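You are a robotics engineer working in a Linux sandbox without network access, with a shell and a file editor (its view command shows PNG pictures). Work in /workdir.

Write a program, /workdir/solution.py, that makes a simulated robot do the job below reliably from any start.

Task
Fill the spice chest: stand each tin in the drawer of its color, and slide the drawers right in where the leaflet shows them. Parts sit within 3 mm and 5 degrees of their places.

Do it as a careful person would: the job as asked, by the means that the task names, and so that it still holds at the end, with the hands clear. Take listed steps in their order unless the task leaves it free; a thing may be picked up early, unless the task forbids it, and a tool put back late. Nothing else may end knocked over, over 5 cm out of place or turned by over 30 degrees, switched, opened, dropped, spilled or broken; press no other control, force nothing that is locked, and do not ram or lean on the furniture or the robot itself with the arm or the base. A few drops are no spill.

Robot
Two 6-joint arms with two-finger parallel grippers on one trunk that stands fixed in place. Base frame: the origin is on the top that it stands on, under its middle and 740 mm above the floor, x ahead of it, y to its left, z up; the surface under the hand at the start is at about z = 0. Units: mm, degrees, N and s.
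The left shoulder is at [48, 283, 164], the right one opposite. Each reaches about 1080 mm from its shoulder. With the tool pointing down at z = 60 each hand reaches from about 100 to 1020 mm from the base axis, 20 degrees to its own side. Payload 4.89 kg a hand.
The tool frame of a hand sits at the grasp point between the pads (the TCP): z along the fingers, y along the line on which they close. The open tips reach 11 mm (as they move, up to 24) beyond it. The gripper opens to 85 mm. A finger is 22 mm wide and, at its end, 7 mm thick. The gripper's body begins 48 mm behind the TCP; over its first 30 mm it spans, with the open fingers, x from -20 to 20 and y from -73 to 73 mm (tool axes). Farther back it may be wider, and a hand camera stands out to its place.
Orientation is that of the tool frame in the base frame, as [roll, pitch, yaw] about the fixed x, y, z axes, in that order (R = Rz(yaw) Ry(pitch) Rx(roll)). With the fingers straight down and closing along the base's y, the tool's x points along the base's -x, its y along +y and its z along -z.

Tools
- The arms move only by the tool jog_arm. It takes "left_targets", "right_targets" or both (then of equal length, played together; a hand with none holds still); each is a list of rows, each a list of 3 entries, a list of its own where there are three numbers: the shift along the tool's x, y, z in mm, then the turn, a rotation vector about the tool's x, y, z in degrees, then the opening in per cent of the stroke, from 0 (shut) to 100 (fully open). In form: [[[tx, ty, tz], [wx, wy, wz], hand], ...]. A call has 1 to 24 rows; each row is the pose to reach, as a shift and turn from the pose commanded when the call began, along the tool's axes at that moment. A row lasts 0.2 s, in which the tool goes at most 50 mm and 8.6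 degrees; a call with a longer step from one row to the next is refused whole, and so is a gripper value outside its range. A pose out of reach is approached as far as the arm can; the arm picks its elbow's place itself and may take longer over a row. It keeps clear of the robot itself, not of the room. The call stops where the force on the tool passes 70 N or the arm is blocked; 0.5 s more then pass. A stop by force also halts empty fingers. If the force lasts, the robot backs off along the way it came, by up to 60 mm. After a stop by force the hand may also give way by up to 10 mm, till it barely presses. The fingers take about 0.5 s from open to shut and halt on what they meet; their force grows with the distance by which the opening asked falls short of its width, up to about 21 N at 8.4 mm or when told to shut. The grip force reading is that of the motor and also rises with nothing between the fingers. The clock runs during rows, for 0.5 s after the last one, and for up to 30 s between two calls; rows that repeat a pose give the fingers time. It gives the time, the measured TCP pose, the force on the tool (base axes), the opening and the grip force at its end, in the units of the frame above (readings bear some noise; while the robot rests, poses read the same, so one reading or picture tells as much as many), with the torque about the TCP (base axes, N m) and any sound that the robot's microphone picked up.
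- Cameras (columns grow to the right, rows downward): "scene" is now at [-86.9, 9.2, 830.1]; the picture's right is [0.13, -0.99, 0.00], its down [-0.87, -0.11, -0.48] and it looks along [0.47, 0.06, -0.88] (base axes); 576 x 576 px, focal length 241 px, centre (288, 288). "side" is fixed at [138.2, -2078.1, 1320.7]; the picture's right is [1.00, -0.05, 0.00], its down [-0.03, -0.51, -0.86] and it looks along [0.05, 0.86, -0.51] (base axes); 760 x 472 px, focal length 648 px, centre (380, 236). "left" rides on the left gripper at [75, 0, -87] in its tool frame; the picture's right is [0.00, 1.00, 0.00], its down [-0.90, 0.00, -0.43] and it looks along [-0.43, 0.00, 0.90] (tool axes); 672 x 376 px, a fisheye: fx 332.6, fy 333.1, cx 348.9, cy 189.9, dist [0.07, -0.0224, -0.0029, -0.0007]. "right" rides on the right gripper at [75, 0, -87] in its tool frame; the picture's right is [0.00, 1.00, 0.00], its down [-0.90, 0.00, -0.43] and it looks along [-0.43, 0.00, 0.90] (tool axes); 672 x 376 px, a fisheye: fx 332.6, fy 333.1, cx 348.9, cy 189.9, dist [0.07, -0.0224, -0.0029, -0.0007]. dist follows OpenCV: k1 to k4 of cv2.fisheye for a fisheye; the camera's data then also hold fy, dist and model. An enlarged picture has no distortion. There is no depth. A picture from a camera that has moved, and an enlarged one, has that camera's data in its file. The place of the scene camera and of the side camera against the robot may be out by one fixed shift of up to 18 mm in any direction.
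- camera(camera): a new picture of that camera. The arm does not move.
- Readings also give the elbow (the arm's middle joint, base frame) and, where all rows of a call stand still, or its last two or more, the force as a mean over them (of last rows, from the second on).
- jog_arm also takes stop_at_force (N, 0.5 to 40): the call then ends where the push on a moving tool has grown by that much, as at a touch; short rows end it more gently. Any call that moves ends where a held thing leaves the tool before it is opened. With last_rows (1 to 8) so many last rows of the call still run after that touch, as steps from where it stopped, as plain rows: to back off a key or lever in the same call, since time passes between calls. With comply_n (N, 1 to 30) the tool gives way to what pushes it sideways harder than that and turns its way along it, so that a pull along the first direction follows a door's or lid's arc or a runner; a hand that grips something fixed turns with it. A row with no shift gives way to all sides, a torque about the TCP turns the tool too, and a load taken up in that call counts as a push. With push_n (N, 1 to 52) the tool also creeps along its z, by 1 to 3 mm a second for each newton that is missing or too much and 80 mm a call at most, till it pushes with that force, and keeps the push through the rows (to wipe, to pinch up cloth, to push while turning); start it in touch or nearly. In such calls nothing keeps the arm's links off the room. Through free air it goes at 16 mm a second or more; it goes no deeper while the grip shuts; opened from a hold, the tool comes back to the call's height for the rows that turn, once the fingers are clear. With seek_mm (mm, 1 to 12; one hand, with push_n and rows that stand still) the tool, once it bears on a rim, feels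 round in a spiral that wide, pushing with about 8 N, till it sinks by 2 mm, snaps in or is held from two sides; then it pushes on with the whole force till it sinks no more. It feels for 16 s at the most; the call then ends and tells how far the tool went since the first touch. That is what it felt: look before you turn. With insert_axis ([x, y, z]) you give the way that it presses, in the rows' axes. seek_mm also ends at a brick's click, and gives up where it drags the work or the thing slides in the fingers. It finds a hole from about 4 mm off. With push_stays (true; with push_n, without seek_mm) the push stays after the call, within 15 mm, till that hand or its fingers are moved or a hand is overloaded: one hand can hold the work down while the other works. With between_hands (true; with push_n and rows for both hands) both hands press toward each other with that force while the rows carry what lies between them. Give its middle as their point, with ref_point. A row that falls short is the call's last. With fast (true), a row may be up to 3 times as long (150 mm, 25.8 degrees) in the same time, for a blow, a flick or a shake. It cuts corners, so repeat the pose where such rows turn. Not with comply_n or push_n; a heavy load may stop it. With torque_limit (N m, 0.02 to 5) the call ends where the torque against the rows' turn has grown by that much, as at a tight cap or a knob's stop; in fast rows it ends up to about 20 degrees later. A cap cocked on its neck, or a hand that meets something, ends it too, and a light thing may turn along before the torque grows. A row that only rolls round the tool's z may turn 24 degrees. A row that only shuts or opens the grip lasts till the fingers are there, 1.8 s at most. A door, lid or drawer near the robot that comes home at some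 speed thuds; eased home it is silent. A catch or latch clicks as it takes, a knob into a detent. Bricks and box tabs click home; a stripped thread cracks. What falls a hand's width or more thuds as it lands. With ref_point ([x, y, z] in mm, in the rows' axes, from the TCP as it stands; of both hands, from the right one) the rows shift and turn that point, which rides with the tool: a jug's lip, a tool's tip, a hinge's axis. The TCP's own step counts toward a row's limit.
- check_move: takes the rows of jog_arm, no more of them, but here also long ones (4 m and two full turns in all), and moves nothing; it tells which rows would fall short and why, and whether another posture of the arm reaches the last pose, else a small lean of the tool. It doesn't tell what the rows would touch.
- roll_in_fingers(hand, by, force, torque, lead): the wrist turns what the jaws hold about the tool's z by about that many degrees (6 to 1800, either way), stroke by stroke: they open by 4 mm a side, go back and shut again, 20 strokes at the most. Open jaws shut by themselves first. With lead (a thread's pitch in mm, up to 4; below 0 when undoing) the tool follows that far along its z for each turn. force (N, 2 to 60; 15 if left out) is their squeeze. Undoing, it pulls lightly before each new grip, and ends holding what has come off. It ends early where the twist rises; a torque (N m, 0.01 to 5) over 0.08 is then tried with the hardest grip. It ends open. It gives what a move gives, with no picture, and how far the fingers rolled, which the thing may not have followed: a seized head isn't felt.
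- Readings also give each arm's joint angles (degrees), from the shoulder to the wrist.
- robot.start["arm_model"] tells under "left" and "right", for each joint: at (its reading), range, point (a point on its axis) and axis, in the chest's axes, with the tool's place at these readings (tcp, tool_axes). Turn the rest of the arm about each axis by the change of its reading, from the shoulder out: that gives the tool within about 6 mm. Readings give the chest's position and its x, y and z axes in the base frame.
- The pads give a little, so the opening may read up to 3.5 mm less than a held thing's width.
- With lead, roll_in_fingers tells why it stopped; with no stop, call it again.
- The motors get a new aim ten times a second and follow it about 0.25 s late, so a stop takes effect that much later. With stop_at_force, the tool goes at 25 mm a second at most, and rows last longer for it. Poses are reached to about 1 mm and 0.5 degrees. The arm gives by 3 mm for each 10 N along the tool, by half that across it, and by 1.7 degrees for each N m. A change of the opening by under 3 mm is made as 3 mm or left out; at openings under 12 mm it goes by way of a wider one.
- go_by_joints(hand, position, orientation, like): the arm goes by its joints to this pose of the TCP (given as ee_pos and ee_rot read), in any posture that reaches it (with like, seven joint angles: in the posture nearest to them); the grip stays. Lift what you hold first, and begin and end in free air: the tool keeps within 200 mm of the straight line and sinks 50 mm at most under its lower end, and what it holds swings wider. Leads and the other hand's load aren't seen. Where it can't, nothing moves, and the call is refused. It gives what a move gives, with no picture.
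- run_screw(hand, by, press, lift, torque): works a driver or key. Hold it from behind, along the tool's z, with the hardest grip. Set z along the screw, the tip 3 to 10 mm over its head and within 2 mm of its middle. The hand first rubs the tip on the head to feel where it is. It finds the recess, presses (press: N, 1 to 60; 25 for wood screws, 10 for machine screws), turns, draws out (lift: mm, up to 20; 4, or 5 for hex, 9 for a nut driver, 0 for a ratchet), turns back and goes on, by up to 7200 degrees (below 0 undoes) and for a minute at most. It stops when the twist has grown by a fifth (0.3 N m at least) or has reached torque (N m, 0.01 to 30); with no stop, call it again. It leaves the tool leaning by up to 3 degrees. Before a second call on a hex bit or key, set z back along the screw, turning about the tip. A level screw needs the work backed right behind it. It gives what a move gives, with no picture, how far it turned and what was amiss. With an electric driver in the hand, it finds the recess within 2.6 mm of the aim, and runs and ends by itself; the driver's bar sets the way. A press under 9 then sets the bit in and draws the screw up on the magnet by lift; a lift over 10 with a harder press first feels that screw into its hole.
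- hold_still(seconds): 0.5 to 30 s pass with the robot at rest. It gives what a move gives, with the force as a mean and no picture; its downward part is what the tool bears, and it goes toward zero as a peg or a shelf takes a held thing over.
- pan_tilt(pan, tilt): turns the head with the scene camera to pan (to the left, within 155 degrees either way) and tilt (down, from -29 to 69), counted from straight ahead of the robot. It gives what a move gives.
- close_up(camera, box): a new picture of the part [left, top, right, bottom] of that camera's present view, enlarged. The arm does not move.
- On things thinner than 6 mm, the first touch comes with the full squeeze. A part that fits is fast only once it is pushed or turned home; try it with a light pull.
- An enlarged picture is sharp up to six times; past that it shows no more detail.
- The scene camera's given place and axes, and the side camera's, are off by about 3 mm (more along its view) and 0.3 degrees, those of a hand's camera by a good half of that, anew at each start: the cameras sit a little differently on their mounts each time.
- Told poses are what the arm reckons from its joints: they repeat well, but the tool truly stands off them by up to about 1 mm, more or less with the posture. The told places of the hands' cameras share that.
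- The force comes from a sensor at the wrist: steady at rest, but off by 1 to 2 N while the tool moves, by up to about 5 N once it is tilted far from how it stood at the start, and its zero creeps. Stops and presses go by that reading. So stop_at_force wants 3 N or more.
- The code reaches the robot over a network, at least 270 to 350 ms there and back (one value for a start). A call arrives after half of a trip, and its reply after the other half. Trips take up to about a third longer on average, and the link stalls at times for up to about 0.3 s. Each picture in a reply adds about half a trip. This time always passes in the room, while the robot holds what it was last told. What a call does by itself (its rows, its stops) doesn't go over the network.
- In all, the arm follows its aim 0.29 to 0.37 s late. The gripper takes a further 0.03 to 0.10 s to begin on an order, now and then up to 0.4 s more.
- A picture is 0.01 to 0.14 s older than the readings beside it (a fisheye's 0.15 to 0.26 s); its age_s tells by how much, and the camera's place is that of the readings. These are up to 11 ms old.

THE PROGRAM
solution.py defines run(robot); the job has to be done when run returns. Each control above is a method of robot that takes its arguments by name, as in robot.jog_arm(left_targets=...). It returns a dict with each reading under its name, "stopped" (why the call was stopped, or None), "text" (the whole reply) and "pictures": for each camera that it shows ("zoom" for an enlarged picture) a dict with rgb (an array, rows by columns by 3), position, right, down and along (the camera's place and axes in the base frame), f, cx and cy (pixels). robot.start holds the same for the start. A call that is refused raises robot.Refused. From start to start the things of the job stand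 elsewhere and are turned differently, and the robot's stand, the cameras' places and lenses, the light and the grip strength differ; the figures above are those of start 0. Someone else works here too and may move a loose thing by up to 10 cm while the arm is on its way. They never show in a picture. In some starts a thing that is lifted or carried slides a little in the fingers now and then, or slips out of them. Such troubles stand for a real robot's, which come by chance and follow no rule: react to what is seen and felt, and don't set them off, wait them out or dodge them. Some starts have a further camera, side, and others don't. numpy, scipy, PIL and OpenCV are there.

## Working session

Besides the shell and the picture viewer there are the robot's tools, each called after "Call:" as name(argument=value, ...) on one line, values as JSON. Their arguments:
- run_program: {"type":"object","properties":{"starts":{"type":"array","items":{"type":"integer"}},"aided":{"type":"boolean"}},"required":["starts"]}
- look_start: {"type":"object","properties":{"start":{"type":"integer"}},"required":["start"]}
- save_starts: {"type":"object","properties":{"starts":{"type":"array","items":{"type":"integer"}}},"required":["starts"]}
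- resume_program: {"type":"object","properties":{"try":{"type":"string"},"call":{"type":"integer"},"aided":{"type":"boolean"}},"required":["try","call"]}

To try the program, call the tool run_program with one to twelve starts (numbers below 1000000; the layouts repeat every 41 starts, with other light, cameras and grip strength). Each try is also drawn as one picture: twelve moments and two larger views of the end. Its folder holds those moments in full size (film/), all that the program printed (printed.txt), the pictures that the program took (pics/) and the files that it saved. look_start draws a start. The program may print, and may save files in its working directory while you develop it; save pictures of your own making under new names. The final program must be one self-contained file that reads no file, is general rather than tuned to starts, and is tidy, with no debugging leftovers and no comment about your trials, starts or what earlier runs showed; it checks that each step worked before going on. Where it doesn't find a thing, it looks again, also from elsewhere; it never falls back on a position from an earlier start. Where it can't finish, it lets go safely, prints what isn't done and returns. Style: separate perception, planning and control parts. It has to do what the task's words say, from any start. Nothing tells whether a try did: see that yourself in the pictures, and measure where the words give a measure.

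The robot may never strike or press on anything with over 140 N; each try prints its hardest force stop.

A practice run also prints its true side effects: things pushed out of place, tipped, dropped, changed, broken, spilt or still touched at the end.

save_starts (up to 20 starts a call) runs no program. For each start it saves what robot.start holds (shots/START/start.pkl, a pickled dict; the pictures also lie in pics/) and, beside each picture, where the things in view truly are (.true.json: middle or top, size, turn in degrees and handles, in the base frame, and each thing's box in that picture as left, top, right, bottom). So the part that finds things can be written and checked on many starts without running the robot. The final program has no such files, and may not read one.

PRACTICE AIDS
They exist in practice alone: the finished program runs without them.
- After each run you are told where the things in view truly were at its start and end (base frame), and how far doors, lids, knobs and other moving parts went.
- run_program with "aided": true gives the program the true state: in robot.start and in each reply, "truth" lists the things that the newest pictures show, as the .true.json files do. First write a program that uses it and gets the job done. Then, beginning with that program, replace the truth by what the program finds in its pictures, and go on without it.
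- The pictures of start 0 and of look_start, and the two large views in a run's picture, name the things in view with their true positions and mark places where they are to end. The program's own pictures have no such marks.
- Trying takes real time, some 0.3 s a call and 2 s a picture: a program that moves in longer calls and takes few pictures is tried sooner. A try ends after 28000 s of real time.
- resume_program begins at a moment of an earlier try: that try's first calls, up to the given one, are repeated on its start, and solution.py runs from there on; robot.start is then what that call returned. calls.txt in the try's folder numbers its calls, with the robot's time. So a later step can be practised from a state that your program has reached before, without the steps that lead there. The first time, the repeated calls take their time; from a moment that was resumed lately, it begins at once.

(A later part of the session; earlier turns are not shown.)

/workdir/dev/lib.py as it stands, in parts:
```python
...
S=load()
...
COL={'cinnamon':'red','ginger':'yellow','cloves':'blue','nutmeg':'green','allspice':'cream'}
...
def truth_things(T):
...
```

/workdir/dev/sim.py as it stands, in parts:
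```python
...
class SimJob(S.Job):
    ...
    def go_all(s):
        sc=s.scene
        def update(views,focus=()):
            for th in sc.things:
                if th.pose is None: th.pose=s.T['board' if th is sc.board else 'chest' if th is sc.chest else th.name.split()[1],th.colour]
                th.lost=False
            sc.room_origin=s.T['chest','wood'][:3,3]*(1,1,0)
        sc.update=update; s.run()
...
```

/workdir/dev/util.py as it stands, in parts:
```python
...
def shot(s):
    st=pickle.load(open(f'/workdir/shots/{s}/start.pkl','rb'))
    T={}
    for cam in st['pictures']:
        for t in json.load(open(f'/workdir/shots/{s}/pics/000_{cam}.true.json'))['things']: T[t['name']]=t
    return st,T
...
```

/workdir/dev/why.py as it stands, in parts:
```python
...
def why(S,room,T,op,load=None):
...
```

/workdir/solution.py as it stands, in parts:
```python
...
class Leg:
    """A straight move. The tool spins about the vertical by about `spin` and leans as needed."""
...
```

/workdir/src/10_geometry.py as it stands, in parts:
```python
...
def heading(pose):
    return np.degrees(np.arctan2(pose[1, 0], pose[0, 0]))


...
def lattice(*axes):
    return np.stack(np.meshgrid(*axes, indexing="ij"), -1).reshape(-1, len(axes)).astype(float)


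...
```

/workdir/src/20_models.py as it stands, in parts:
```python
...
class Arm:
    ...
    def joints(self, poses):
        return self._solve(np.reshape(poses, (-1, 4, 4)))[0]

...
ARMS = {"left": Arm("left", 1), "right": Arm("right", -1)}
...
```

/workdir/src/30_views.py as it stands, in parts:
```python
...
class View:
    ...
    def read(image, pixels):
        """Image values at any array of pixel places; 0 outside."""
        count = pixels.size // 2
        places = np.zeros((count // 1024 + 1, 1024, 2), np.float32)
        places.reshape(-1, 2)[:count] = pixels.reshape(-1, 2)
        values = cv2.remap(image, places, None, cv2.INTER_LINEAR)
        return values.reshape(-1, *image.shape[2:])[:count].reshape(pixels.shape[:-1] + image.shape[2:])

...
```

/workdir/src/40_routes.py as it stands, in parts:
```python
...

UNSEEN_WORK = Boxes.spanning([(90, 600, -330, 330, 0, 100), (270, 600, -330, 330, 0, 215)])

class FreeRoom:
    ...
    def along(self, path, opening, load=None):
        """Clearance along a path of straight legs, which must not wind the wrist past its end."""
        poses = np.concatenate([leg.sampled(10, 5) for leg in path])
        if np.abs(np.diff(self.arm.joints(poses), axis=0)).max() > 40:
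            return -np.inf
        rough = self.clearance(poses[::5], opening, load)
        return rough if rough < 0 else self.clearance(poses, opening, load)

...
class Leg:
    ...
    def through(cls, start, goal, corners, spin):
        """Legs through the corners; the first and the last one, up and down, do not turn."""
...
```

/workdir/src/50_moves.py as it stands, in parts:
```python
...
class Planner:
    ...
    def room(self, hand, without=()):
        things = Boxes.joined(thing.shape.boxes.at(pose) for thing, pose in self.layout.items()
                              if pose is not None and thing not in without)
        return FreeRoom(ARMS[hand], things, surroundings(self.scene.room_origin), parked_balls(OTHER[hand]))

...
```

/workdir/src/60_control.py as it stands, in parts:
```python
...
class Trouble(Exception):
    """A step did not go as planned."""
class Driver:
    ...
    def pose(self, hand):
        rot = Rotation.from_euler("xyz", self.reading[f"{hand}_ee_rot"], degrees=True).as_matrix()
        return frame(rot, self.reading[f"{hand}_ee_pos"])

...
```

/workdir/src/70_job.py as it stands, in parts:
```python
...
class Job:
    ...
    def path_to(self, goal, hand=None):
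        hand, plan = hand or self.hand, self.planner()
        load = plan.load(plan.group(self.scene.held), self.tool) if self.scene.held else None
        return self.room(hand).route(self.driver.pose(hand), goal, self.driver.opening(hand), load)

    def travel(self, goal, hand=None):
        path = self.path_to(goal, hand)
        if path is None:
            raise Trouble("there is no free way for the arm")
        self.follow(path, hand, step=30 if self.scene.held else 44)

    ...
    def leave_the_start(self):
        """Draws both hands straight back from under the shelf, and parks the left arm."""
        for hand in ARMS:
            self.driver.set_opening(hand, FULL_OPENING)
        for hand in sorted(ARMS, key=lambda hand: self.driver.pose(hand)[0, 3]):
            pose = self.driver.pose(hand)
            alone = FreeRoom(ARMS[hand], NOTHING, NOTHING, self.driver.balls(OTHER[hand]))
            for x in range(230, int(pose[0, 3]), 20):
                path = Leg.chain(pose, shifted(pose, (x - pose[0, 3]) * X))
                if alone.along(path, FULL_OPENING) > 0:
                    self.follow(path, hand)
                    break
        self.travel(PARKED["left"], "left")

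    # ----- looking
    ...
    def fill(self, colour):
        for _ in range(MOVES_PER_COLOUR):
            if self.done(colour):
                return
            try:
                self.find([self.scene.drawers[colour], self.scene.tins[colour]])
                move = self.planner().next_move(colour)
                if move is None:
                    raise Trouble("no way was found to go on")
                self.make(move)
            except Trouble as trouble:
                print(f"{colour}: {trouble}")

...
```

```bash
cd /workdir; cat dev/lib.py dev/sim.py dev/why.py dev/fake.py dev/util.py
```

```text
import sys,types,glob
sys.path.insert(0,'/workdir/dev')
from util import *
np.set_printoptions(precision=2,suppress=True,linewidth=160)
def load():
    m=types.ModuleType('S'); sys.modules['S']=m
    for f in sorted(glob.glob('/workdir/src/*.py')): exec(compile(open(f).read(),f,'exec'),m.__dict__)
    return m
S=load()
NONE=S.Boxes.spanning([])
def draw(im,view,shape,pose,screens=NONE,col=(0,255,0),k=1):
    p,a,t,o=S.visible_edges(shape,pose,view,screens)
    for u,v,ol in zip(view.project(p-.8*t),view.project(p+.8*t),o):
        cv2.line(im,tuple((((u+.5)*k-.5)*16).astype(int)),tuple((((v+.5)*k-.5)*16).astype(int)),col if ol else (255,255,0),1,cv2.LINE_AA,4)
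def canvas(view,k=1,g=.7):
    im=(255*(np.clip(view.light-10,0,255)[...,::-1]/255.)**g*(.6+.4*view.open[...,None])).astype(np.uint8)
    return cv2.resize(im,None,fx=k,fy=k,interpolation=cv2.INTER_CUBIC) if k!=1 else np.ascontiguousarray(im)
def handballs(T,op):
    h=S.hand_balls(min(op,85)).copy(); h[:,:3]=S.apply(T,h[:,:3]); return h
COL={'cinnamon':'red','ginger':'yellow','cloves':'blue','nutmeg':'green','allspice':'cream'}
SURV=(0,3,7,12,18,20,30,31,34,35,37,40)
def truth_things(T):
    "-> {(kind,colour):(shape,pose,tilt)}; tilted ones only roughly"
    o={}
    for n,t in T.items():
        w=n.split()
        if w[-1]=='tin' and w[0] in COL: k,sh=('tin',COL[w[0]]),S.TIN
        elif w[-1]=='drawer': k,sh=('drawer',w[0]),S.DRAWER
        elif n=='spice chest': k,sh=('chest','wood'),S.CHEST
        elif 'pastry' in n: k,sh=('board','board'),S.BOARD
        else: continue
        R=S.turn((t['yaw']+90)*S.Z); o[k]=(sh,S.frame(R,np.array(t['centre'])-R@sh.middle),t['tilt'])
    if ('chest','wood') in o: o['board','board']=(S.BOARD,S.frame(pos=o['chest','wood'][1][:3,3]+(18,0,-14)),0)
    return o
def survey(s,run='008'):
    V=pickle.load(open(f'/workdir/runs/{run}_start{s}/views.pkl','rb')); out=[]; st=shot(s%41)[0]
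    d=S.Driver(types.SimpleNamespace(start=st))
    cams={h:S.Camera(S.inverse(d.pose(h))@S.told_pose(st['pictures'][h])) for h in S.ARMS}
    for v in V:
        w=S.View(v,cams[v['hand']],np.concatenate([S.MAST]+[S.ARMS[h].balls(v['poses'][h],85) for h in S.ARMS])); w.hand=v['hand']; w.raw=v; out.append(w)
    for h in S.ARMS:
        W=[w for w in out if w.hand==h]; cams[h].offset=S.find_eye_offset(W); cams[h].board_tone=S.find_board_tone(W)
    return out,truth_things(shot(s%41)[1])
"offline run of the job: kinematic robot, perfect perception"
import sys,time; sys.path.insert(0,'/workdir/dev')
from lib import *
from fake import Fake
from why import why
def true_poses(n):
    T=truth_things(shot(n)[1]); o={}
    for k,(sh,p,t) in T.items():
        if t:
            c=S.apply(p,sh.middle)
            if t>80: R=p[:3,:3]@S.turn(90*S.X)
            else:
                b=T['board','board'][1]; d=c-b[:3,3]
                ax=-S.Y if 160-abs(d[0])<380-abs(d[1]) else -np.sign(d[1])*S.X
                R=S.turn(t*ax)@p[:3,:3]
            p=S.frame(R,c-R@sh.middle)
            B=S.BOARD.boxes.at(T['board','board'][1]); p=S.shifted(p,10*S.Z)
            while min(B.distance(S.apply(p,sh.skin)).min(),S.apply(p,sh.skin)[:,2].min())>0: p=S.shifted(p,-.2*S.Z)
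        o[k]=p
    return o
class SimJob(S.Job):
    def __init__(s,n,poses=None):
        s.fake=Fake(n); super().__init__(s.fake); s.T=poses or true_poses(n); s.log=[]; s.pics=0
        jog=s.fake.jog_arm; so=s.driver.set_opening; s.worst=99; s.want=0
        s.true_room=S.surroundings(s.T['chest','wood'][:3,3]*(1,1,0))
        def jog2(**k):
            r=jog(**k); r['stopped']=None
            for h in S.ARMS:
                if h+'_targets' in k and k[h+'_targets'][-1][2]==0: r[h+'_gripper_width']=s.want
            return r
        s.fake.jog_arm=jog2
    def view(s,box):
        s.pics+=1; s.cameras[s.hand].board_tone=0
        return types.SimpleNamespace(tool=s.tool)
    def fetch(s,m):
        s.want=m.grasp.width; return super().fetch(m)
    def push_home(s,m):
        s.want=0; return super().push_home(m)
    def make(s,m):
        if isinstance(m,S.Push): s.log.append('P'+m.hand[0])
        else:
            k={None:'stage',s.scene.chest:'ins'}.get(m.anchor,'seat')
            odd=m.grasp.cost>1 or S.lean(m.target@m.grasp.tool)>1
            s.log.append(f"{k}:{m.thing.colour[0]}{m.thing.name.split()[1][0]}{m.hand[0].upper()}"+(f"(w{m.grasp.width:.0f},c{m.grasp.cost:.0f},l{S.lean(m.target@m.grasp.tool):.0f})" if odd else ''))
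        super().make(m)
    def go_all(s):
        sc=s.scene
        def update(views,focus=()):
            for th in sc.things:
                if th.pose is None: th.pose=s.T['board' if th is sc.board else 'chest' if th is sc.chest else th.name.split()[1],th.colour]
                th.lost=False
            sc.room_origin=s.T['chest','wood'][:3,3]*(1,1,0)
        sc.update=update; s.run()
if __name__=='__main__':
    S.MOVES_PER_COLOUR=9
    for n in map(int,sys.argv[1:]):
        t0=time.time(); j=SimJob(n)
        try: j.go_all()
        except S.Trouble as e: print(n,'TROUBLE',e)
        print(n,'OK' if j.scene.chest.pose is not None and all(j.done(c) for c in S.LEAFLET) else 'FAIL',round(time.time()-t0),'s calls',j.fake.calls,'pics',j.pics,' '.join(x for x in j.log if x[0]!='P' and not(x[:3] in('ins','sea') and x[-1]=='R')),flush=True)
import numpy as np
def why(S,room,T,op,load=None):
    h=S.hand_balls(op).copy(); h[:,:3]=S.apply(T,h[:,:3]); u,f,w=[x[0] for x in room.arm.links(T)]
    o=['q',room.arm.joints(T)[0].round()]
    for n,g in (('hand',h),('upper',u),('fore',f),('wrist',w)):
        D=room.boxes.distances(g[:,:3])-g[:,3:]; i,j=np.unravel_index(D.argmin(),D.shape)
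        o+=[n,round(D.min()),room.boxes.centre[j].round(),round(room._between(g[None],room.balls[None]))]
    tip=np.concatenate([h,w[-2:]]); own=np.concatenate([u,f[:-3],room.arm.column])
    print(*o,'self',round(room._between(tip[None],own[None])))
import pickle,numpy as np
from scipy.spatial.transform import Rotation
class Fake:
    "kinematic stand-in that checks row limits"
    class Refused(Exception): pass
    def __init__(s,n):
        s.start=pickle.load(open(f'/workdir/shots/{n}/start.pkl','rb')); s.r=dict(s.start); s.calls=0; s.rows=0
    def jog_arm(s,**k):
        for h in('left','right'):
            rows=k.get(h+'_targets')
            if not rows: continue
            assert len(rows)<=24
            p=np.zeros(3);R=Rotation.identity()
            for t,w,o in rows:
                W=Rotation.from_rotvec(w,degrees=True)
                assert np.linalg.norm(np.array(t)-p)<=50 and np.degrees((R.inv()*W).magnitude())<=8.6,(t,p,np.degrees((R.inv()*W).magnitude()))
                p=np.array(t);R=W
            R0=Rotation.from_euler('xyz',s.r[h+'_ee_rot'],degrees=True)
            s.r=dict(s.r); s.r[h+'_ee_pos']=list(np.array(s.r[h+'_ee_pos'])+R0.apply(p)); s.r[h+'_ee_rot']=list((R0*R).as_euler('xyz',degrees=True)); s.r[h+'_gripper_width']=o*.85
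            s.rows+=len(rows)
        s.calls+=1
        return s.r
    def close_up(s,**k): return {'pictures':{'zoom':{}}}
import cv2,numpy as np,pickle,json,glob
def proj(c,P):
    d=np.asarray(P,float)-c['position']; x=d@np.array(c['right']); y=d@np.array(c['down']); z=d@np.array(c['along'])
    if 'dist' in c:
        r=np.hypot(x,y); th=np.arctan2(r,z); k=c['dist']; td=th*(1+k[0]*th**2+k[1]*th**4+k[2]*th**6+k[3]*th**8)
        return np.stack([c['f']*td*x/r+c['cx'],c['fy']*td*y/r+c['cy']],-1)
    return np.stack([c['f']*x/z+c['cx'],c['f']*y/z+c['cy']],-1)
def ray(c,uv):
    return np.array(c['along'])+np.array(c['right'])*(uv[0]-c['cx'])/c['f']+np.array(c['down'])*(uv[1]-c['cy'])/c['f']
def shot(s):
    st=pickle.load(open(f'/workdir/shots/{s}/start.pkl','rb'))
    T={}
    for cam in st['pictures']:
        for t in json.load(open(f'/workdir/shots/{s}/pics/000_{cam}.true.json'))['things']: T[t['name']]=t
    return st,T
def grid(ims,n,size=None):
    if size: ims=[cv2.resize(i,size,interpolation=cv2.INTER_AREA if i.shape[1]>size[0] else cv2.INTER_CUBIC) for i in ims]
    ims=list(ims)
    while len(ims)%n: ims.append(ims[0]*0)
    return np.vstack([np.hstack(ims[i:i+n]) for i in range(0,len(ims),n)])
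```

```bash
cd /workdir; cat > dev/d1.py <<'E'
import sys; sys.path.insert(0,'/workdir/dev')
from sim import *
for n in range(41):
    j=SimJob(n); d=j.driver
    err=[np.abs(S.ARMS[h].joints(d.pose(h))[0]-np.array(d.reading[h+'_joint angles'])[[0,1,3,4,5,6]]).max().round() for h in S.ARMS]
    try: j.leave_the_start(); r='ok'
    except S.Trouble as e:
        r='TROUBLE'
    print(n,r,err,[ (d.pose(h)[:3,3].round().tolist()) for h in S.ARMS],[np.round(j.fake.start[h+'_ee_pos']).tolist() for h in S.ARMS])
    if r!='ok':
        why(S,j.room('left'),d.pose('left'),85); why(S,j.room('left'),S.PARKED['left'],85)
E
time python3 dev/d1.py
```

```text
0 ok [np.float64(0.0), np.float64(0.0)] [[0.0, 190.0, 715.0], [230.0, -135.0, 389.0]] [[583.0, 240.0, 309.0], [364.0, -135.0, 389.0]]
1 ok [np.float64(0.0), np.float64(0.0)] [[0.0, 190.0, 715.0], [230.0, -282.0, 312.0]] [[604.0, 320.0, 312.0], [653.0, -282.0, 312.0]]
2 TROUBLE [np.float64(0.0), np.float64(0.0)] [[230.0, 482.0, 362.0], [230.0, -111.0, 383.0]] [[605.0, 482.0, 362.0], [372.0, -111.0, 383.0]]
q [-68. -51. 115.  64.  90. -68.] hand 76 [ 750.    0. 1088.] 429 upper 9 [345.   0.  50.] 65 fore 153 [-270. 1324.  750.] 18 wrist 53 [ 750.    0. 1088.] 387 self 138
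q [70. -5. 24. 20. 90.  0.] hand 234 [ 750.    0. 1088.] 77 upper 62 [345.   0.  50.] 276 fore 121 [-270. 1324.  750.] 258 wrist 167 [ 750.    0. 1088.] 107 self 80
3 ok [np.float64(0.0), np.float64(0.0)] [[0.0, 190.0, 715.0], [230.0, -327.0, 394.0]] [[557.0, 69.0, 354.0], [455.0, -328.0, 394.0]]
4 ok [np.float64(0.0), np.float64(0.0)] [[-0.0, 190.0, 715.0], [230.0, -282.0, 304.0]] [[534.0, 317.0, 304.0], [653.0, -282.0, 304.0]]
5 ok [np.float64(0.0), np.float64(0.0)] [[0.0, 190.0, 715.0], [230.0, -103.0, 398.0]] [[533.0, 301.0, 343.0], [375.0, -103.0, 398.0]]
6 ok [np.float64(0.0), np.float64(0.0)] [[0.0, 190.0, 715.0], [230.0, -107.0, 363.0]] [[476.0, 297.0, 374.0], [374.0, -107.0, 363.0]]
7 ok [np.float64(0.0), np.float64(0.0)] [[0.0, 190.0, 715.0], [230.0, -282.0, 278.0]] [[491.0, 271.0, 278.0], [513.0, -282.0, 278.0]]
8 ok [np.float64(0.0), np.float64(0.0)] [[-0.0, 190.0, 715.0], [230.0, -125.0, 355.0]] [[532.0, 326.0, 326.0], [458.0, -125.0, 355.0]]
9 ok [np.float64(0.0), np.float64(0.0)] [[0.0, 190.0, 715.0], [250.0, -448.0, 359.0]] [[557.0, 66.0, 315.0], [578.0, -448.0, 359.0]]
10 ok [np.float64(0.0), np.float64(0.0)] [[-0.0, 190.0, 715.0], [230.0, -353.0, 359.0]] [[465.0, 91.0, 385.0], [543.0, -353.0, 359.0]]
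11 ok [np.float64(0.0), np.float64(0.0)] [[0.0, 190.0, 715.0], [230.0, -83.0, 309.0]] [[581.0, 458.0, 346.0], [555.0, -83.0, 309.0]]
12 ok [np.float64(0.0), np.float64(0.0)] [[0.0, 190.0, 715.0], [230.0, -323.0, 407.0]] [[561.0, 8.0, 349.0], [349.0, -323.0, 407.0]]
13 ok [np.float64(0.0), np.float64(0.0)] [[0.0, 190.0, 715.0], [230.0, -213.0, 307.0]] [[354.0, 160.0, 405.0], [520.0, -213.0, 307.0]]
14 ok [np.float64(0.0), np.float64(0.0)] [[0.0, 190.0, 715.0], [250.0, -459.0, 343.0]] [[463.0, 105.0, 379.0], [617.0, -459.0, 343.0]]
15 ok [np.float64(0.0), np.float64(0.0)] [[0.0, 190.0, 715.0], [230.0, -87.0, 344.0]] [[412.0, 380.0, 397.0], [555.0, -87.0, 344.0]]
16 ok [np.float64(0.0), np.float64(0.0)] [[0.0, 190.0, 715.0], [230.0, -313.0, 375.0]] [[544.0, 136.0, 339.0], [572.0, -313.0, 375.0]]
17 ok [np.float64(0.0), np.float64(0.0)] [[-0.0, 190.0, 715.0], [230.0, -348.0, 379.0]] [[551.0, 102.0, 278.0], [520.0, -348.0, 379.0]]
18 ok [np.float64(0.0), np.float64(0.0)] [[0.0, 190.0, 715.0], [230.0, -282.0, 272.0]] [[555.0, 84.0, 343.0], [654.0, -282.0, 272.0]]
19 TROUBLE [np.float64(0.0), np.float64(0.0)] [[250.0, 470.0, 306.0], [230.0, -51.0, 306.0]] [[544.0, 470.0, 306.0], [558.0, -51.0, 306.0]]
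q [-58. -51. 124.  73.  90. -58.] hand 90 [-270. 1324.  750.] 357 upper 1 [345.   0.  50.] 17 fore 137 [-270. 1324.  750.] 8 wrist 84 [ 750.    0. 1088.] 328 self 101
q [70. -5. 24. 20. 90.  0.] hand 234 [ 750.    0. 1088.] 77 upper 62 [345.   0.  50.] 276 fore 121 [-270. 1324.  750.] 258 wrist 167 [ 750.    0. 1088.] 107 self 80
20 TROUBLE [np.float64(0.0), np.float64(0.0)] [[182.0, 654.0, 370.0], [230.0, -35.0, 332.0]] [[182.0, 654.0, 370.0], [560.0, -35.0, 332.0]]
q [-93. -36. 111.  75.  90. -93.] hand 9 [-270. 1375.  750.] 528 upper 32 [435.   0. 108.] 100 fore 122 [ 750.    0. 1088.] 91 wrist 40 [-270. 1375.  750.] 480 self 144
q [70. -5. 24. 20. 90.  0.] hand 234 [ 750.    0. 1088.] 77 upper 62 [345.   0.  50.] 276 fore 176 [ 750.    0. 1088.] 258 wrist 167 [ 750.    0. 1088.] 107 self 80
21 ok [np.float64(0.0), np.float64(0.0)] [[0.0, 190.0, 715.0], [230.0, -282.0, 337.0]] [[508.0, 411.0, 337.0], [513.0, -282.0, 337.0]]
22 ok [np.float64(0.0), np.float64(0.0)] [[0.0, 190.0, 715.0], [230.0, -125.0, 355.0]] [[494.0, 346.0, 310.0], [458.0, -125.0, 355.0]]
23 TROUBLE [np.float64(0.0), np.float64(0.0)] [[156.0, 665.0, 343.0], [230.0, 35.0, 345.0]] [[156.0, 665.0, 343.0], [387.0, 35.0, 345.0]]
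q [-99. -37. 115.  78.  90. -99.] hand 9 [-270. 1381.  750.] 470 upper 36 [435.   0. 108.] 41 fore 107 [ 775.    0. 1066.] 32 wrist 40 [-270. 1381.  750.] 429 self 144
q [70. -5. 24. 20. 90.  0.] hand 234 [ 750.    0. 1088.] 77 upper 62 [345.   0.  50.] 276 fore 176 [ 750.    0. 1088.] 258 wrist 167 [ 750.    0. 1088.] 107 self 80
24 ok [np.float64(0.0), np.float64(0.0)] [[0.0, 190.0, 715.0], [230.0, -100.0, 383.0]] [[568.0, 301.0, 352.0], [375.0, -100.0, 383.0]]
25 ok [np.float64(0.0), np.float64(0.0)] [[0.0, 190.0, 715.0], [230.0, -282.0, 271.0]] [[572.0, 296.0, 344.0], [653.0, -282.0, 271.0]]
26 ok [np.float64(0.0), np.float64(0.0)] [[0.0, 190.0, 715.0], [230.0, -118.0, 324.0]] [[480.0, 291.0, 361.0], [461.0, -118.0, 324.0]]
27 ok [np.float64(0.0), np.float64(0.0)] [[0.0, 190.0, 715.0], [230.0, -476.0, 343.0]] [[557.0, 64.0, 355.0], [586.0, -476.0, 343.0]]
28 ok [np.float64(0.0), np.float64(0.0)] [[-0.0, 190.0, 715.0], [230.0, -161.0, 325.0]] [[524.0, 296.0, 346.0], [447.0, -161.0, 325.0]]
29 ok [np.float64(0.0), np.float64(0.0)] [[0.0, 190.0, 715.0], [230.0, -100.0, 368.0]] [[558.0, 353.0, 364.0], [375.0, -100.0, 368.0]]
30 ok [np.float64(0.0), np.float64(0.0)] [[0.0, 190.0, 715.0], [230.0, -91.0, 370.0]] [[491.0, 272.0, 351.0], [466.0, -91.0, 370.0]]
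31 ok [np.float64(0.0), np.float64(0.0)] [[-0.0, 190.0, 715.0], [230.0, -382.0, 319.0]] [[554.0, 84.0, 359.0], [487.0, -382.0, 319.0]]
32 ok [np.float64(0.0), np.float64(0.0)] [[0.0, 190.0, 715.0], [230.0, -180.0, 319.0]] [[606.0, 385.0, 369.0], [531.0, -180.0, 319.0]]
33 ok [np.float64(0.0), np.float64(0.0)] [[0.0, 190.0, 715.0], [230.0, -282.0, 318.0]] [[504.0, 246.0, 318.0], [513.0, -282.0, 318.0]]
34 TROUBLE [np.float64(0.0), np.float64(0.0)] [[170.0, 662.0, 367.0], [230.0, -18.0, 382.0]] [[170.0, 662.0, 367.0], [388.0, -18.0, 382.0]]
q [-96. -36. 111.  75.  90. -96.] hand 9 [-270. 1380.  750.] 518 upper 34 [435.   0. 108.] 72 fore 114 [ 775.    0. 1066.] 63 wrist 40 [-270. 1380.  750.] 472 self 144
q [70. -5. 24. 20. 90.  0.] hand 234 [ 750.    0. 1088.] 77 upper 62 [345.   0.  50.] 276 fore 176 [ 750.    0. 1088.] 258 wrist 167 [ 750.    0. 1088.] 107 self 80
35 ok [np.float64(0.0), np.float64(0.0)] [[0.0, 190.0, 715.0], [230.0, -282.0, 272.0]] [[364.0, 137.0, 405.0], [654.0, -282.0, 272.0]]
36 ok [np.float64(0.0), np.float64(0.0)] [[0.0, 190.0, 715.0], [230.0, -105.0, 278.0]] [[530.0, 351.0, 338.0], [551.0, -105.0, 278.0]]
37 ok [np.float64(0.0), np.float64(0.0)] [[-0.0, 190.0, 715.0], [230.0, -192.0, 320.0]] [[559.0, 360.0, 386.0], [527.0, -192.0, 320.0]]
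38 TROUBLE [np.float64(0.0), np.float64(0.0)] [[152.0, 646.0, 393.0], [230.0, 37.0, 278.0]] [[152.0, 646.0, 393.0], [473.0, 37.0, 278.0]]
q [-101.  -38.  108.   69.   90. -101.] hand 9 [-270. 1372.  750.] 460 upper 36 [435.   0. 108.] 44 fore 104 [ 775.    0. 1066.] 30 wrist 40 [-270. 1372.  750.] 424 self 143
q [70. -5. 24. 20. 90.  0.] hand 234 [ 750.    0. 1088.] 77 upper 62 [345.   0.  50.] 276 fore 176 [ 750.    0. 1088.] 258 wrist 167 [ 750.    0. 1088.] 107 self 80
39 ok [np.float64(0.0), np.float64(0.0)] [[0.0, 190.0, 715.0], [230.0, -48.0, 392.0]] [[476.0, 296.0, 386.0], [386.0, -48.0, 392.0]]
40 ok [np.float64(0.0), np.float64(0.0)] [[0.0, 190.0, 715.0], [230.0, -225.0, 327.0]] [[544.0, 137.0, 303.0], [418.0, -225.0, 327.0]]
real	0m3.928s
user	0m3.790s
sys	0m0.221s
```

```bash
cd /workdir; cat > dev/d1.py <<'E'
import sys; sys.path.insert(0,'/workdir/dev')
from sim import *
for n in (2,19,20,23,34,38):
    j=SimJob(n); d=j.driver
    try: j.leave_the_start(); r='ok'
    except S.Trouble as e:
        j.travel(S.PARKED['right'],'right')
        p=j.path_to(S.PARKED['left'],'left')
        print(n, p and [l.end[:3,3].round().tolist() for l in p], j.T['chest','wood'][:3,3])
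        if not p:
            room=j.room('left'); a=d.pose('left'); g=S.PARKED['left']
            jj=room.arm.joints([a,g]); spin=(np.diff(jj[:,5])-np.diff(jj[:,0]))[0]
            res=[]
            for via in S.lattice(np.arange(100,421,40),np.arange(0,501,50),np.arange(330,560,50)):
                path=S.Leg.through(a,g,np.array([a[:3,3],a[:3,3],via,g[:3,3],g[:3,3]]),spin)
                res.append((round(room.along(path,85),1),via.tolist()))
            print(sorted(res)[::-1][:12])
E
time python3 dev/d1.py
```

```text
2 None [331. 100.  14.]
[(np.float64(0.0), [300.0, 450.0, 330.0]), (np.float64(0.0), [300.0, 400.0, 330.0]), (np.float64(0.0), [260.0, 400.0, 530.0]), (np.float64(0.0), [260.0, 400.0, 480.0]), (np.float64(0.0), [260.0, 400.0, 430.0]), (np.float64(0.0), [260.0, 350.0, 530.0]), (np.float64(0.0), [260.0, 350.0, 480.0]), (np.float64(0.0), [260.0, 300.0, 530.0]), (np.float64(0.0), [260.0, 250.0, 530.0]), (np.float64(0.0), [220.0, 350.0, 530.0]), (np.float64(-0.1), [260.0, 300.0, 480.0]), (np.float64(-0.2), [260.0, 100.0, 530.0])]
19 None [331. 100.  14.]
[(np.float64(0.0), [300.0, 450.0, 330.0]), (np.float64(0.0), [260.0, 400.0, 530.0]), (np.float64(0.0), [260.0, 400.0, 480.0]), (np.float64(-0.9), [260.0, 400.0, 430.0]), (np.float64(-1.0), [260.0, 350.0, 530.0]), (np.float64(-1.5), [300.0, 200.0, 330.0]), (np.float64(-2.1), [300.0, 400.0, 330.0]), (np.float64(-3.0), [340.0, 400.0, 330.0]), (np.float64(-3.3), [300.0, 200.0, 380.0]), (np.float64(-3.4), [300.0, 150.0, 330.0]), (np.float64(-3.9), [300.0, 250.0, 380.0]), (np.float64(-4.0), [300.0, 150.0, 380.0])]
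20 None [331. 150.  14.]
[(np.float64(0.0), [300.0, 450.0, 330.0]), (np.float64(0.0), [300.0, 400.0, 330.0]), (np.float64(0.0), [300.0, 350.0, 330.0]), (np.float64(0.0), [260.0, 400.0, 530.0]), (np.float64(0.0), [260.0, 400.0, 480.0]), (np.float64(0.0), [260.0, 400.0, 430.0]), (np.float64(0.0), [260.0, 400.0, 380.0]), (np.float64(0.0), [260.0, 350.0, 530.0]), (np.float64(0.0), [260.0, 350.0, 480.0]), (np.float64(0.0), [260.0, 350.0, 430.0]), (np.float64(0.0), [260.0, 300.0, 530.0]), (np.float64(0.0), [260.0, 300.0, 480.0])]
23 None [331. 150.  14.]
[(np.float64(0.0), [300.0, 450.0, 330.0]), (np.float64(0.0), [300.0, 400.0, 330.0]), (np.float64(0.0), [260.0, 400.0, 530.0]), (np.float64(0.0), [260.0, 400.0, 480.0]), (np.float64(0.0), [260.0, 400.0, 430.0]), (np.float64(0.0), [260.0, 350.0, 530.0]), (np.float64(0.0), [260.0, 350.0, 480.0]), (np.float64(0.0), [260.0, 350.0, 430.0]), (np.float64(0.0), [260.0, 300.0, 530.0]), (np.float64(0.0), [260.0, 300.0, 480.0]), (np.float64(0.0), [260.0, 250.0, 530.0]), (np.float64(0.0), [220.0, 350.0, 530.0])]
34 None [331. 150.  14.]
[(np.float64(0.0), [300.0, 450.0, 330.0]), (np.float64(0.0), [300.0, 400.0, 330.0]), (np.float64(0.0), [300.0, 350.0, 330.0]), (np.float64(0.0), [260.0, 400.0, 530.0]), (np.float64(0.0), [260.0, 400.0, 480.0]), (np.float64(0.0), [260.0, 400.0, 430.0]), (np.float64(0.0), [260.0, 400.0, 380.0]), (np.float64(0.0), [260.0, 350.0, 530.0]), (np.float64(0.0), [260.0, 350.0, 480.0]), (np.float64(0.0), [260.0, 350.0, 430.0]), (np.float64(0.0), [260.0, 300.0, 530.0]), (np.float64(0.0), [260.0, 300.0, 480.0])]
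38 None [331. 150.  14.]
[(np.float64(0.0), [300.0, 450.0, 330.0]), (np.float64(0.0), [300.0, 400.0, 330.0]), (np.float64(0.0), [260.0, 400.0, 530.0]), (np.float64(0.0), [260.0, 400.0, 480.0]), (np.float64(0.0), [260.0, 400.0, 430.0]), (np.float64(0.0), [260.0, 400.0, 380.0]), (np.float64(0.0), [260.0, 350.0, 530.0]), (np.float64(0.0), [260.0, 350.0, 480.0]), (np.float64(0.0), [260.0, 350.0, 430.0]), (np.float64(0.0), [260.0, 300.0, 530.0]), (np.float64(0.0), [260.0, 300.0, 480.0]), (np.float64(0.0), [260.0, 250.0, 530.0])]
real	0m15.184s
user	0m15.209s
sys	0m0.145s
```

```bash
cd /workdir; sed -i 's/UNSEEN_WORK = Boxes.spanning(\[(90, 600, -330, 330, 0, 100)/UNSEEN_WORK = Boxes.spanning([(90, 600, -330, 330, 0, 88)/' src/40_routes.py; time python3 dev/d1.py;  cat > dev/d2.py <<'E'
import sys; sys.path.insert(0,'/workdir/dev')
from sim import *
for n in (2,19,20,23,34,38):
    j=SimJob(n); d=j.driver
    try: j.leave_the_start(); print(n,'ok')
    except S.Trouble as e: print(n,'bad')
E
python3 dev/d2.py
```

```text
23 [[200.0, 665.0, 343.0], [200.0, 190.0, 715.0], [0.0, 190.0, 715.0]] [331. 150.  14.]
38 [[200.0, 646.0, 393.0], [200.0, 190.0, 715.0], [0.0, 190.0, 715.0]] [331. 150.  14.]
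2 ok
19 ok
20 ok
23 bad
34 ok
38 bad
real	0m1.019s
user	0m1.151s
sys	0m0.060s
```

```bash
cd /workdir; python3 - <<'E'
import re
p='src/70_job.py'; s=open(p).read()
s=s.replace('''        self.travel(PARKED["left"], "left")
''','''        if self.path_to(PARKED["left"], "left") is None:
            self.travel(PARKED["right"], "right")
        self.travel(PARKED["left"], "left")
''')
s=s.replace('''                if move is None:
                    raise Trouble("no way was found to go on")
''','''                if move is None:
                    print(f"{colour}: no way was found to go on")
                    return
''')
open(p,'w').write(s)
E
(timeout 550 python3 dev/sim.py $(seq 0 2 40) > /tmp/a.txt 2>&1 &  timeout 550 python3 dev/sim.py $(seq 1 2 40) > /tmp/b.txt 2>&1; wait); cat /tmp/a.txt /tmp/b.txt
```

```text
0 OK 5 s calls 240 pics 67 stage:bdL seat:btL ins:bdL stage:gdL stage:cdR
2 OK 9 s calls 262 pics 75 stage:ydR stage:cdR stage:rdR seat:rtR(w38,c9,l0) stage:bdL seat:btL ins:bdL stage:gdL
4 OK 6 s calls 248 pics 70 stage:rdR stage:gdR(w50,c8,l0) stage:gtR(w54,c5,l15) stage:cdR
6 OK 6 s calls 247 pics 70 stage:cdR stage:ydR stage:gdR stage:bdR(w7,c12,l0)
8 OK 5 s calls 232 pics 66 stage:cdR stage:rdR stage:gdR(w7,c12,l0)
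10 OK 8 s calls 237 pics 67 stage:cdR stage:rdL seat:rtL ins:rdL seat:ytL ins:ydL stage:gdL seat:btL ins:bdL seat:gtL ins:gdL seat:ctL ins:cdL
12 OK 11 s calls 239 pics 67 stage:bdL seat:btL ins:bdL stage:gdL(w7,c12,l0) seat:gtL(w38,c1,l30) ins:gdL stage:cdL(w7,c12,l0) seat:ctL ins:cdL
14 OK 5 s calls 216 pics 62 ins:bdR(w57,c14,l0) stage:gdR stage:cdR(w7,c12,l0)
cream: no way was found to go on
16 FAIL 8 s calls 179 pics 52 stage:ydR ins:bdR(w57,c14,l0) stage:gdR
18 OK 9 s calls 262 pics 75 stage:rdL seat:rtL ins:rdL stage:ydL(w7,c12,l0) seat:ytL ins:ydL stage:bdL(w7,c16,l30) seat:btL ins:bdL stage:gdL seat:gtL ins:gdL stage:cdL seat:ctL ins:cdL
red: there is no free way for the arm
red: there is no free way for the arm
red: there is no free way for the arm
red: there is no free way for the arm
red: there is no free way for the arm
red: there is no free way for the arm
red: there is no free way for the arm
red: there is no free way for the arm
red: there is no free way for the arm
yellow: there is no free way for the arm
yellow: there is no free way for the arm
yellow: there is no free way for the arm
yellow: there is no free way for the arm
yellow: there is no free way for the arm
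yellow: there is no free way for the arm
yellow: there is no free way for the arm
yellow: there is no free way for the arm
yellow: there is no free way for the arm
blue: there is no free way for the arm
blue: there is no free way for the arm
blue: there is no free way for the arm
blue: there is no free way for the arm
blue: there is no free way for the arm
blue: there is no free way for the arm
blue: there is no free way for the arm
blue: there is no free way for the arm
blue: there is no free way for the arm
green: there is no free way for the arm
green: there is no free way for the arm
green: there is no free way for the arm
green: there is no free way for the arm
green: there is no free way for the arm
green: there is no free way for the arm
green: there is no free way for the arm
green: there is no free way for the arm
green: there is no free way for the arm
cream: there is no free way for the arm
cream: there is no free way for the arm
cream: there is no free way for the arm
cream: there is no free way for the arm
cream: there is no free way for the arm
cream: there is no free way for the arm
cream: there is no free way for the arm
cream: there is no free way for the arm
cream: there is no free way for the arm
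20 FAIL 32 s calls 6 pics 4 stage:rdL(w7,c12,l0) stage:rdL(w7,c12,l0) stage:rdL(w7,c12,l0) stage:rdL(w7,c12,l0) stage:rdL(w7,c12,l0) stage:rdL(w7,c12,l0) stage:rdL(w7,c12,l0) stage:rdL(w7,c12,l0) stage:rdL(w7,c12,l0) stage:ydL(w7,c12,l15) stage:ydL(w7,c12,l15) stage:ydL(w7,c12,l15) stage:ydL(w7,c12,l15) stage:ydL(w7,c12,l15) stage:ydL(w7,c12,l15) stage:ydL(w7,c12,l15) stage:ydL(w7,c12,l15) stage:ydL(w7,c12,l15) stage:gdL stage:gdL stage:gdL stage:gdL stage:gdL stage:gdL stage:gdL stage:gdL stage:gdL seat:gtL(w38,c1,l15) seat:gtL(w38,c1,l15) seat:gtL(w38,c1,l15) seat:gtL(w38,c1,l15) seat:gtL(w38,c1,l15) seat:gtL(w38,c1,l15) seat:gtL(w38,c1,l15) seat:gtL(w38,c1,l15) seat:gtL(w38,c1,l15) stage:cdL(w57,c14,l15) stage:cdL(w57,c14,l15) stage:cdL(w57,c14,l15) stage:cdL(w57,c14,l15) stage:cdL(w57,c14,l15) stage:cdL(w57,c14,l15) stage:cdL(w57,c14,l15) stage:cdL(w57,c14,l15) stage:cdL(w57,c14,l15)
22 OK 5 s calls 262 pics 74 stage:rdR stage:gdR stage:ydR stage:bdR stage:cdR
24 OK 5 s calls 237 pics 67 stage:cdR stage:gdR stage:bdL seat:btL(w38,c1,l15) ins:bdL seat:gtL(w38,c1,l15) ins:gdL seat:ctL ins:cdL
26 OK 5 s calls 237 pics 66 stage:bdR(w7,c12,l0) stage:gdR(w7,c12,l0) stage:cdR
28 OK 6 s calls 248 pics 70 stage:cdR stage:ydR stage:bdR(w50,c8,l0) stage:gdR
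30 OK 5 s calls 251 pics 70 stage:rdR stage:gdR stage:bdR stage:cdR
32 OK 5 s calls 235 pics 66 stage:bdR stage:gdR(w7,c12,l15) stage:cdR
yellow: there is no free way for the arm
yellow: there is no free way for the arm
yellow: there is no free way for the arm
yellow: there is no free way for the arm
yellow: there is no free way for the arm
yellow: there is no free way for the arm
yellow: there is no free way for the arm
yellow: there is no free way for the arm
yellow: there is no free way for the arm
blue: there is no free way for the arm
blue: there is no free way for the arm
blue: there is no free way for the arm
blue: there is no free way for the arm
blue: there is no free way for the arm
blue: there is no free way for the arm
blue: there is no free way for the arm
blue: there is no free way for the arm
blue: there is no free way for the arm
green: there is no free way for the arm
green: there is no free way for the arm
green: there is no free way for the arm
green: there is no free way for the arm
green: there is no free way for the arm
green: there is no free way for the arm
green: there is no free way for the arm
green: there is no free way for the arm
green: there is no free way for the arm
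cream: there is no free way for the arm
cream: there is no free way for the arm
cream: there is no free way for the arm
cream: there is no free way for the arm
cream: there is no free way for the arm
cream: there is no free way for the arm
cream: there is no free way for the arm
cream: there is no free way for the arm
cream: there is no free way for the arm
34 FAIL 84 s calls 115 pics 40 stage:bdR stage:bdR stage:bdR stage:bdR stage:bdR stage:bdR stage:bdR stage:bdR stage:bdR stage:ydL(w57,c14,l30) stage:ydL(w57,c14,l30) stage:ydL(w57,c14,l30) stage:ydL(w57,c14,l30) stage:ydL(w57,c14,l30) stage:ydL(w57,c14,l30) stage:ydL(w57,c14,l30) stage:ydL(w57,c14,l30) stage:ydL(w57,c14,l30) seat:btL seat:btL seat:btL seat:btL seat:btL seat:btL seat:btL seat:btL seat:btL stage:gtL(w54,c5,l15) stage:gtL(w54,c5,l15) stage:gtL(w54,c5,l15) stage:gtL(w54,c5,l15) stage:gtL(w54,c5,l15) stage:gtL(w54,c5,l15) stage:gtL(w54,c5,l15) stage:gtL(w54,c5,l15) stage:gtL(w54,c5,l15) stage:cdL(w7,c12,l0) stage:cdL(w7,c12,l0) stage:cdL(w7,c12,l0) stage:cdL(w7,c12,l0) stage:cdL(w7,c12,l0) stage:cdL(w7,c12,l0) stage:cdL(w7,c12,l0) stage:cdL(w7,c12,l0) stage:cdL(w7,c12,l0)
36 OK 7 s calls 234 pics 66 stage:ydR(w50,c16,l0) stage:gdR stage:cdR(w7,c12,l0)
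red: there is no free way for the arm
red: there is no free way for the arm
red: there is no free way for the arm
red: there is no free way for the arm
red: there is no free way for the arm
red: there is no free way for the arm
red: there is no free way for the arm
red: there is no free way for the arm
red: there is no free way for the arm
yellow: there is no free way for the arm
yellow: there is no free way for the arm
yellow: there is no free way for the arm
yellow: there is no free way for the arm
yellow: there is no free way for the arm
yellow: there is no free way for the arm
yellow: there is no free way for the arm
yellow: there is no free way for the arm
yellow: there is no free way for the arm
blue: there is no free way for the arm
blue: there is no free way for the arm
blue: there is no free way for the arm
blue: there is no free way for the arm
blue: there is no free way for the arm
blue: there is no free way for the arm
blue: there is no free way for the arm
blue: there is no free way for the arm
blue: there is no free way for the arm
green: there is no free way for the arm
green: there is no free way for the arm
green: there is no free way for the arm
green: there is no free way for the arm
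green: there is no free way for the arm
green: there is no free way for the arm
green: there is no free way for the arm
green: there is no free way for the arm
green: there is no free way for the arm
cream: there is no free way for the arm
cream: there is no free way for the arm
cream: there is no free way for the arm
cream: there is no free way for the arm
cream: there is no free way for the arm
cream: there is no free way for the arm
cream: there is no free way for the arm
cream: there is no free way for the arm
cream: there is no free way for the arm
38 FAIL 21 s calls 8 pics 4 stage:cdL stage:cdL stage:cdL stage:cdL stage:cdL stage:cdL stage:cdL stage:cdL stage:cdL stage:gdL stage:gdL stage:gdL stage:gdL stage:gdL stage:gdL stage:gdL stage:gdL stage:gdL stage:gdL stage:gdL stage:gdL stage:gdL stage:gdL stage:gdL stage:gdL stage:gdL stage:gdL stage:gdL stage:gdL stage:gdL stage:gdL stage:gdL stage:gdL stage:gdL stage:gdL stage:gdL seat:ctL seat:ctL seat:ctL seat:ctL seat:ctL seat:ctL seat:ctL seat:ctL seat:ctL
40 OK 6 s calls 263 pics 75 stage:cdR stage:rdR stage:gdR stage:ydR(w50,c8,l0) stage:bdL seat:btL(w38,c9,l15) ins:bdL seat:ctR(w38,c9,l15)
green: no way was found to go on
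1 FAIL 9 s calls 212 pics 61 stage:cdR stage:rdR stage:ydR(w7,c12,l0) stage:bdL seat:btL ins:bdL seat:ctL ins:cdL
blue: no way was found to go on
3 FAIL 9 s calls 200 pics 57 stage:rdL seat:rtL ins:rdL seat:ytL ins:ydL stage:gdL(w50,c8,l0) seat:gtL(w38,c1,l15) ins:gdL stage:cdL seat:ctL ins:cdL
5 OK 6 s calls 245 pics 70 stage:cdR stage:gdR stage:ydR stage:bdR
7 OK 6 s calls 237 pics 67 stage:rdR stage:ydR(w7,c12,l0) stage:gdR ins:bdL seat:gtL(w38,c1,l15) ins:gdL seat:ctL ins:cdL
9 OK 6 s calls 250 pics 71 stage:rdR stage:ydR ins:bdL stage:gdL(w7,c12,l0) stage:cdR seat:ctR(w38,c9,l0)
11 OK 6 s calls 233 pics 66 stage:cdR seat:rtR(w38,c1,l15) ins:bdR(w57,c14,l0) stage:gdR stage:ctR(w54,c5,l0)
13 OK 6 s calls 247 pics 71 stage:ydR stage:gdR stage:bdR(w7,c12,l0) seat:btR(w38,c9,l30) ins:bdL stage:cdR
15 OK 7 s calls 249 pics 70 stage:cdR stage:rdR seat:rtR(w38,c1,l15) stage:bdR(w7,c12,l15) stage:gdR(w7,c12,l0)
17 OK 6 s calls 266 pics 75 stage:rdR stage:ydR stage:bdL seat:btL ins:bdL stage:gdL(w7,c12,l0) stage:cdR
19 OK 4 s calls 218 pics 62 stage:gdR stage:cdR
21 OK 7 s calls 249 pics 71 stage:cdR stage:ydR(w7,c12,l15) stage:bdL seat:btL ins:bdL stage:gdL
red: there is no free way for the arm
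red: there is no free way for the arm
red: there is no free way for the arm
red: there is no free way for the arm
red: there is no free way for the arm
red: there is no free way for the arm
red: there is no free way for the arm
red: there is no free way for the arm
red: there is no free way for the arm
yellow: there is no free way for the arm
yellow: there is no free way for the arm
yellow: there is no free way for the arm
yellow: there is no free way for the arm
yellow: there is no free way for the arm
yellow: there is no free way for the arm
yellow: there is no free way for the arm
yellow: there is no free way for the arm
yellow: there is no free way for the arm
blue: there is no free way for the arm
blue: there is no free way for the arm
blue: there is no free way for the arm
blue: there is no free way for the arm
blue: there is no free way for the arm
blue: there is no free way for the arm
blue: there is no free way for the arm
blue: there is no free way for the arm
green: there is no free way for the arm
green: there is no free way for the arm
green: there is no free way for the arm
green: there is no free way for the arm
green: there is no free way for the arm
green: there is no free way for the arm
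green: there is no free way for the arm
green: there is no free way for the arm
green: there is no free way for the arm
cream: there is no free way for the arm
cream: there is no free way for the arm
cream: there is no free way for the arm
cream: there is no free way for the arm
cream: there is no free way for the arm
cream: there is no free way for the arm
cream: there is no free way for the arm
cream: there is no free way for the arm
cream: there is no free way for the arm
23 FAIL 33 s calls 21 pics 8 stage:cdL stage:cdL stage:cdL stage:cdL stage:cdL stage:cdL stage:cdL stage:cdL stage:cdL stage:ydL(w57,c14,l15) stage:ydL(w57,c14,l15) stage:ydL(w57,c14,l15) stage:ydL(w57,c14,l15) stage:ydL(w57,c14,l15) stage:ydL(w57,c14,l15) stage:ydL(w57,c14,l15) stage:ydL(w57,c14,l15) stage:ydL(w57,c14,l15) stage:bdR seat:btL seat:btL seat:btL seat:btL seat:btL seat:btL seat:btL seat:btL stage:gdL stage:gdL stage:gdL stage:gdL stage:gdL stage:gdL stage:gdL stage:gdL stage:gdL stage:cdL stage:cdL stage:cdL stage:cdL stage:cdL stage:cdL stage:cdL stage:cdL stage:cdL
25 OK 5 s calls 249 pics 71 stage:cdR stage:rdR stage:gdR stage:bdL seat:btL ins:bdL seat:gtR(w38,c9,l0)
27 OK 8 s calls 252 pics 71 stage:cdL stage:rdL(w50,c8,l0) seat:rtL ins:rdL seat:ytL(w38,c1,l15) ins:ydL stage:bdL(w50,c16,l0) seat:btL ins:bdL stage:gdL
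29 FAIL 79 s calls 305 pics 92 stage:rdR stage:gdR stage:gdR stage:gdR stage:gdR stage:gdR stage:gdR stage:gdR stage:gdR stage:gdR stage:gdR stage:cdR
31 OK 8 s calls 266 pics 75 stage:cdR stage:rdR stage:ydR seat:btR(w38,c1,l15) ins:bdL stage:gdL(w57,c14,l0) stage:gtL(w54,c5,l45) seat:gtL ins:gdL seat:ctL ins:cdL
33 OK 6 s calls 249 pics 70 stage:cdR stage:ydR stage:gdR stage:bdR(w7,c12,l0)
35 OK 6 s calls 259 pics 75 stage:ydR stage:gdR stage:bdL seat:btL ins:bdL stage:gtR(w54,c5,l45) stage:cdR
blue: no way was found to go on
37 FAIL 9 s calls 196 pics 56 stage:cdR stage:ydR(w7,c12,l0) stage:gdR
39 OK 6 s calls 260 pics 74 stage:rdR(w50,c8,l0) stage:gdR stage:ydR stage:bdR(w7,c12,l0) stage:cdR
```

```bash
cd /workdir; python3 - <<'E'
p='dev/sim.py'; s=open(p).read()
s=s.replace("""    S.MOVES_PER_COLOUR=9
""","""    S.MOVES_PER_COLOUR=9
    seen=set()
    def pr(*a):
        if (n,a) not in seen: seen.add((n,a)); print('  ',n,*a)
    S.print=pr
""")
s=s.replace("""' '.join(x for x in j.log if x[0]!='P' and not(x[:3] in('ins','sea') and x[-1]=='R'))""","""' '.join(x for x in j.log if x[0]!='P' and not(x[:3] in('ins','sea') and x[-1] in 'RL'))[:150]""")
open(p,'w').write(s)
E
cat > dev/d2.py <<'E'
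import sys; sys.path.insert(0,'/workdir/dev')
from sim import *
import traceback
for n in (20,23,34,38):
    j=SimJob(n); d=j.driver
    tr=j.travel
    def travel(goal,hand=None):
        h=hand or j.hand
        if j.path_to(goal,hand) is None:
            print(n,h,d.pose(h)[:3,3].round(),round(S.heading(d.pose(h))),'->',goal[:3,3].round(),round(S.heading(goal)))
            why(S,j.room(h),d.pose(h),85); why(S,j.room(h),goal,85); raise KeyboardInterrupt
        tr(goal,hand)
    j.travel=travel
    try: j.go_all()
    except KeyboardInterrupt: pass
E
python3 dev/d2.py
```

```text
20 right [215. 330. 352.] 180 -> [   0. -190.  715.] -110
q [68. 41. 33. 74. 90. 68.] hand 133 [ 801.  150. 1088.] 93 upper -12 [  631. -1145.    55.] 80 fore 48 [ 801.  150. 1088.] 71 wrist 42 [ 801.  150. 1088.] 88 self 144
q [70. -5. 24. 20. 90.  0.] hand 285 [ 801.  150. 1088.] 77 upper -13 [  631. -1145.    55.] 276 fore 227 [ 801.  150. 1088.] 258 wrist 218 [ 801.  150. 1088.] 107 self 80
23 right [215. 330. 352.] 180 -> [   0. -190.  715.] -110
q [68. 41. 33. 74. 90. 68.] hand 133 [ 801.  150. 1088.] 93 upper -12 [  631. -1145.    55.] 80 fore 48 [ 801.  150. 1088.] 71 wrist 42 [ 801.  150. 1088.] 88 self 144
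q [70. -5. 24. 20. 90.  0.] hand 285 [ 801.  150. 1088.] 77 upper -13 [  631. -1145.    55.] 276 fore 227 [ 801.  150. 1088.] 258 wrist 218 [ 801.  150. 1088.] 107 self 80
34 right [ 253. -190.  108.] -180 -> [   0. -190.  715.] -110
q [ 24. -23. 145. 122.  90.  24.] hand 34 [ 226. -190.   42.] 193 upper 8 [  631. -1145.    55.] 188 fore 196 [  631. -1145.    55.] 263 wrist 194 [  631. -1145.    55.] 222 self 115
q [70. -5. 24. 20. 90.  0.] hand 285 [ 801.  150. 1088.] 77 upper -13 [  631. -1145.    55.] 276 fore 227 [ 801.  150. 1088.] 258 wrist 218 [ 801.  150. 1088.] 107 self 80
38 right [215. 330. 352.] 180 -> [   0. -190.  715.] -110
q [68. 41. 33. 74. 90. 68.] hand 133 [ 801.  150. 1088.] 93 upper -12 [  631. -1145.    55.] 80 fore 48 [ 801.  150. 1088.] 71 wrist 42 [ 801.  150. 1088.] 88 self 144
q [70. -5. 24. 20. 90.  0.] hand 285 [ 801.  150. 1088.] 77 upper -13 [  631. -1145.    55.] 276 fore 227 [ 801.  150. 1088.] 258 wrist 218 [ 801.  150. 1088.] 107 self 80
```

```bash
cd /workdir; cat > dev/d3.py <<'E'
import sys; sys.path.insert(0,'/workdir/dev')
from lib import *
from collections import defaultdict
D=defaultdict(list)
for n in range(41):
    T=shot(n)[1]; o=truth_things(T)['chest','wood'][1][:3,3]*(1,1,0)
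    for k,t in T.items():
        if k.endswith('tin') and k.split()[0] in COL or k.endswith('drawer'): continue
        D[k].append([*(np.array(t['centre'])-o),*t['size'],t['yaw']])
for k,v in D.items():
    v=np.array(v); print(k,len(v),v.min(0).round(),v.max(0).round())
E
python3 dev/d3.py; ls shots/20/pics
```

```text
spice chest 41 [ 78.   0. 107. 224. 156. 186. -90.] [ 78.   0. 107. 224. 156. 186. -90.]
spice chest leaflet 41 [ 293. -364.  133.  420.  193.  265.  -94.] [ 322. -213.  133.  420.  193.  265.  -86.]
birch pastry board 37 [ 18.   0.   7. 760. 320.  14. -90.] [ 18.   0.   7. 760. 320.  14. -90.]
pudding carrier leaflet 1 [ 238. -530.  853.  420.  193.  265.  -90.] [ 238. -530.  853.  420.  193.  265.  -90.]
000_left.json
000_left.png
000_left.true.json
000_right.json
000_right.png
000_right.true.json
000_scene.json
000_scene.png
000_scene.true.json
000_side.json
000_side.png
000_side.true.json
```

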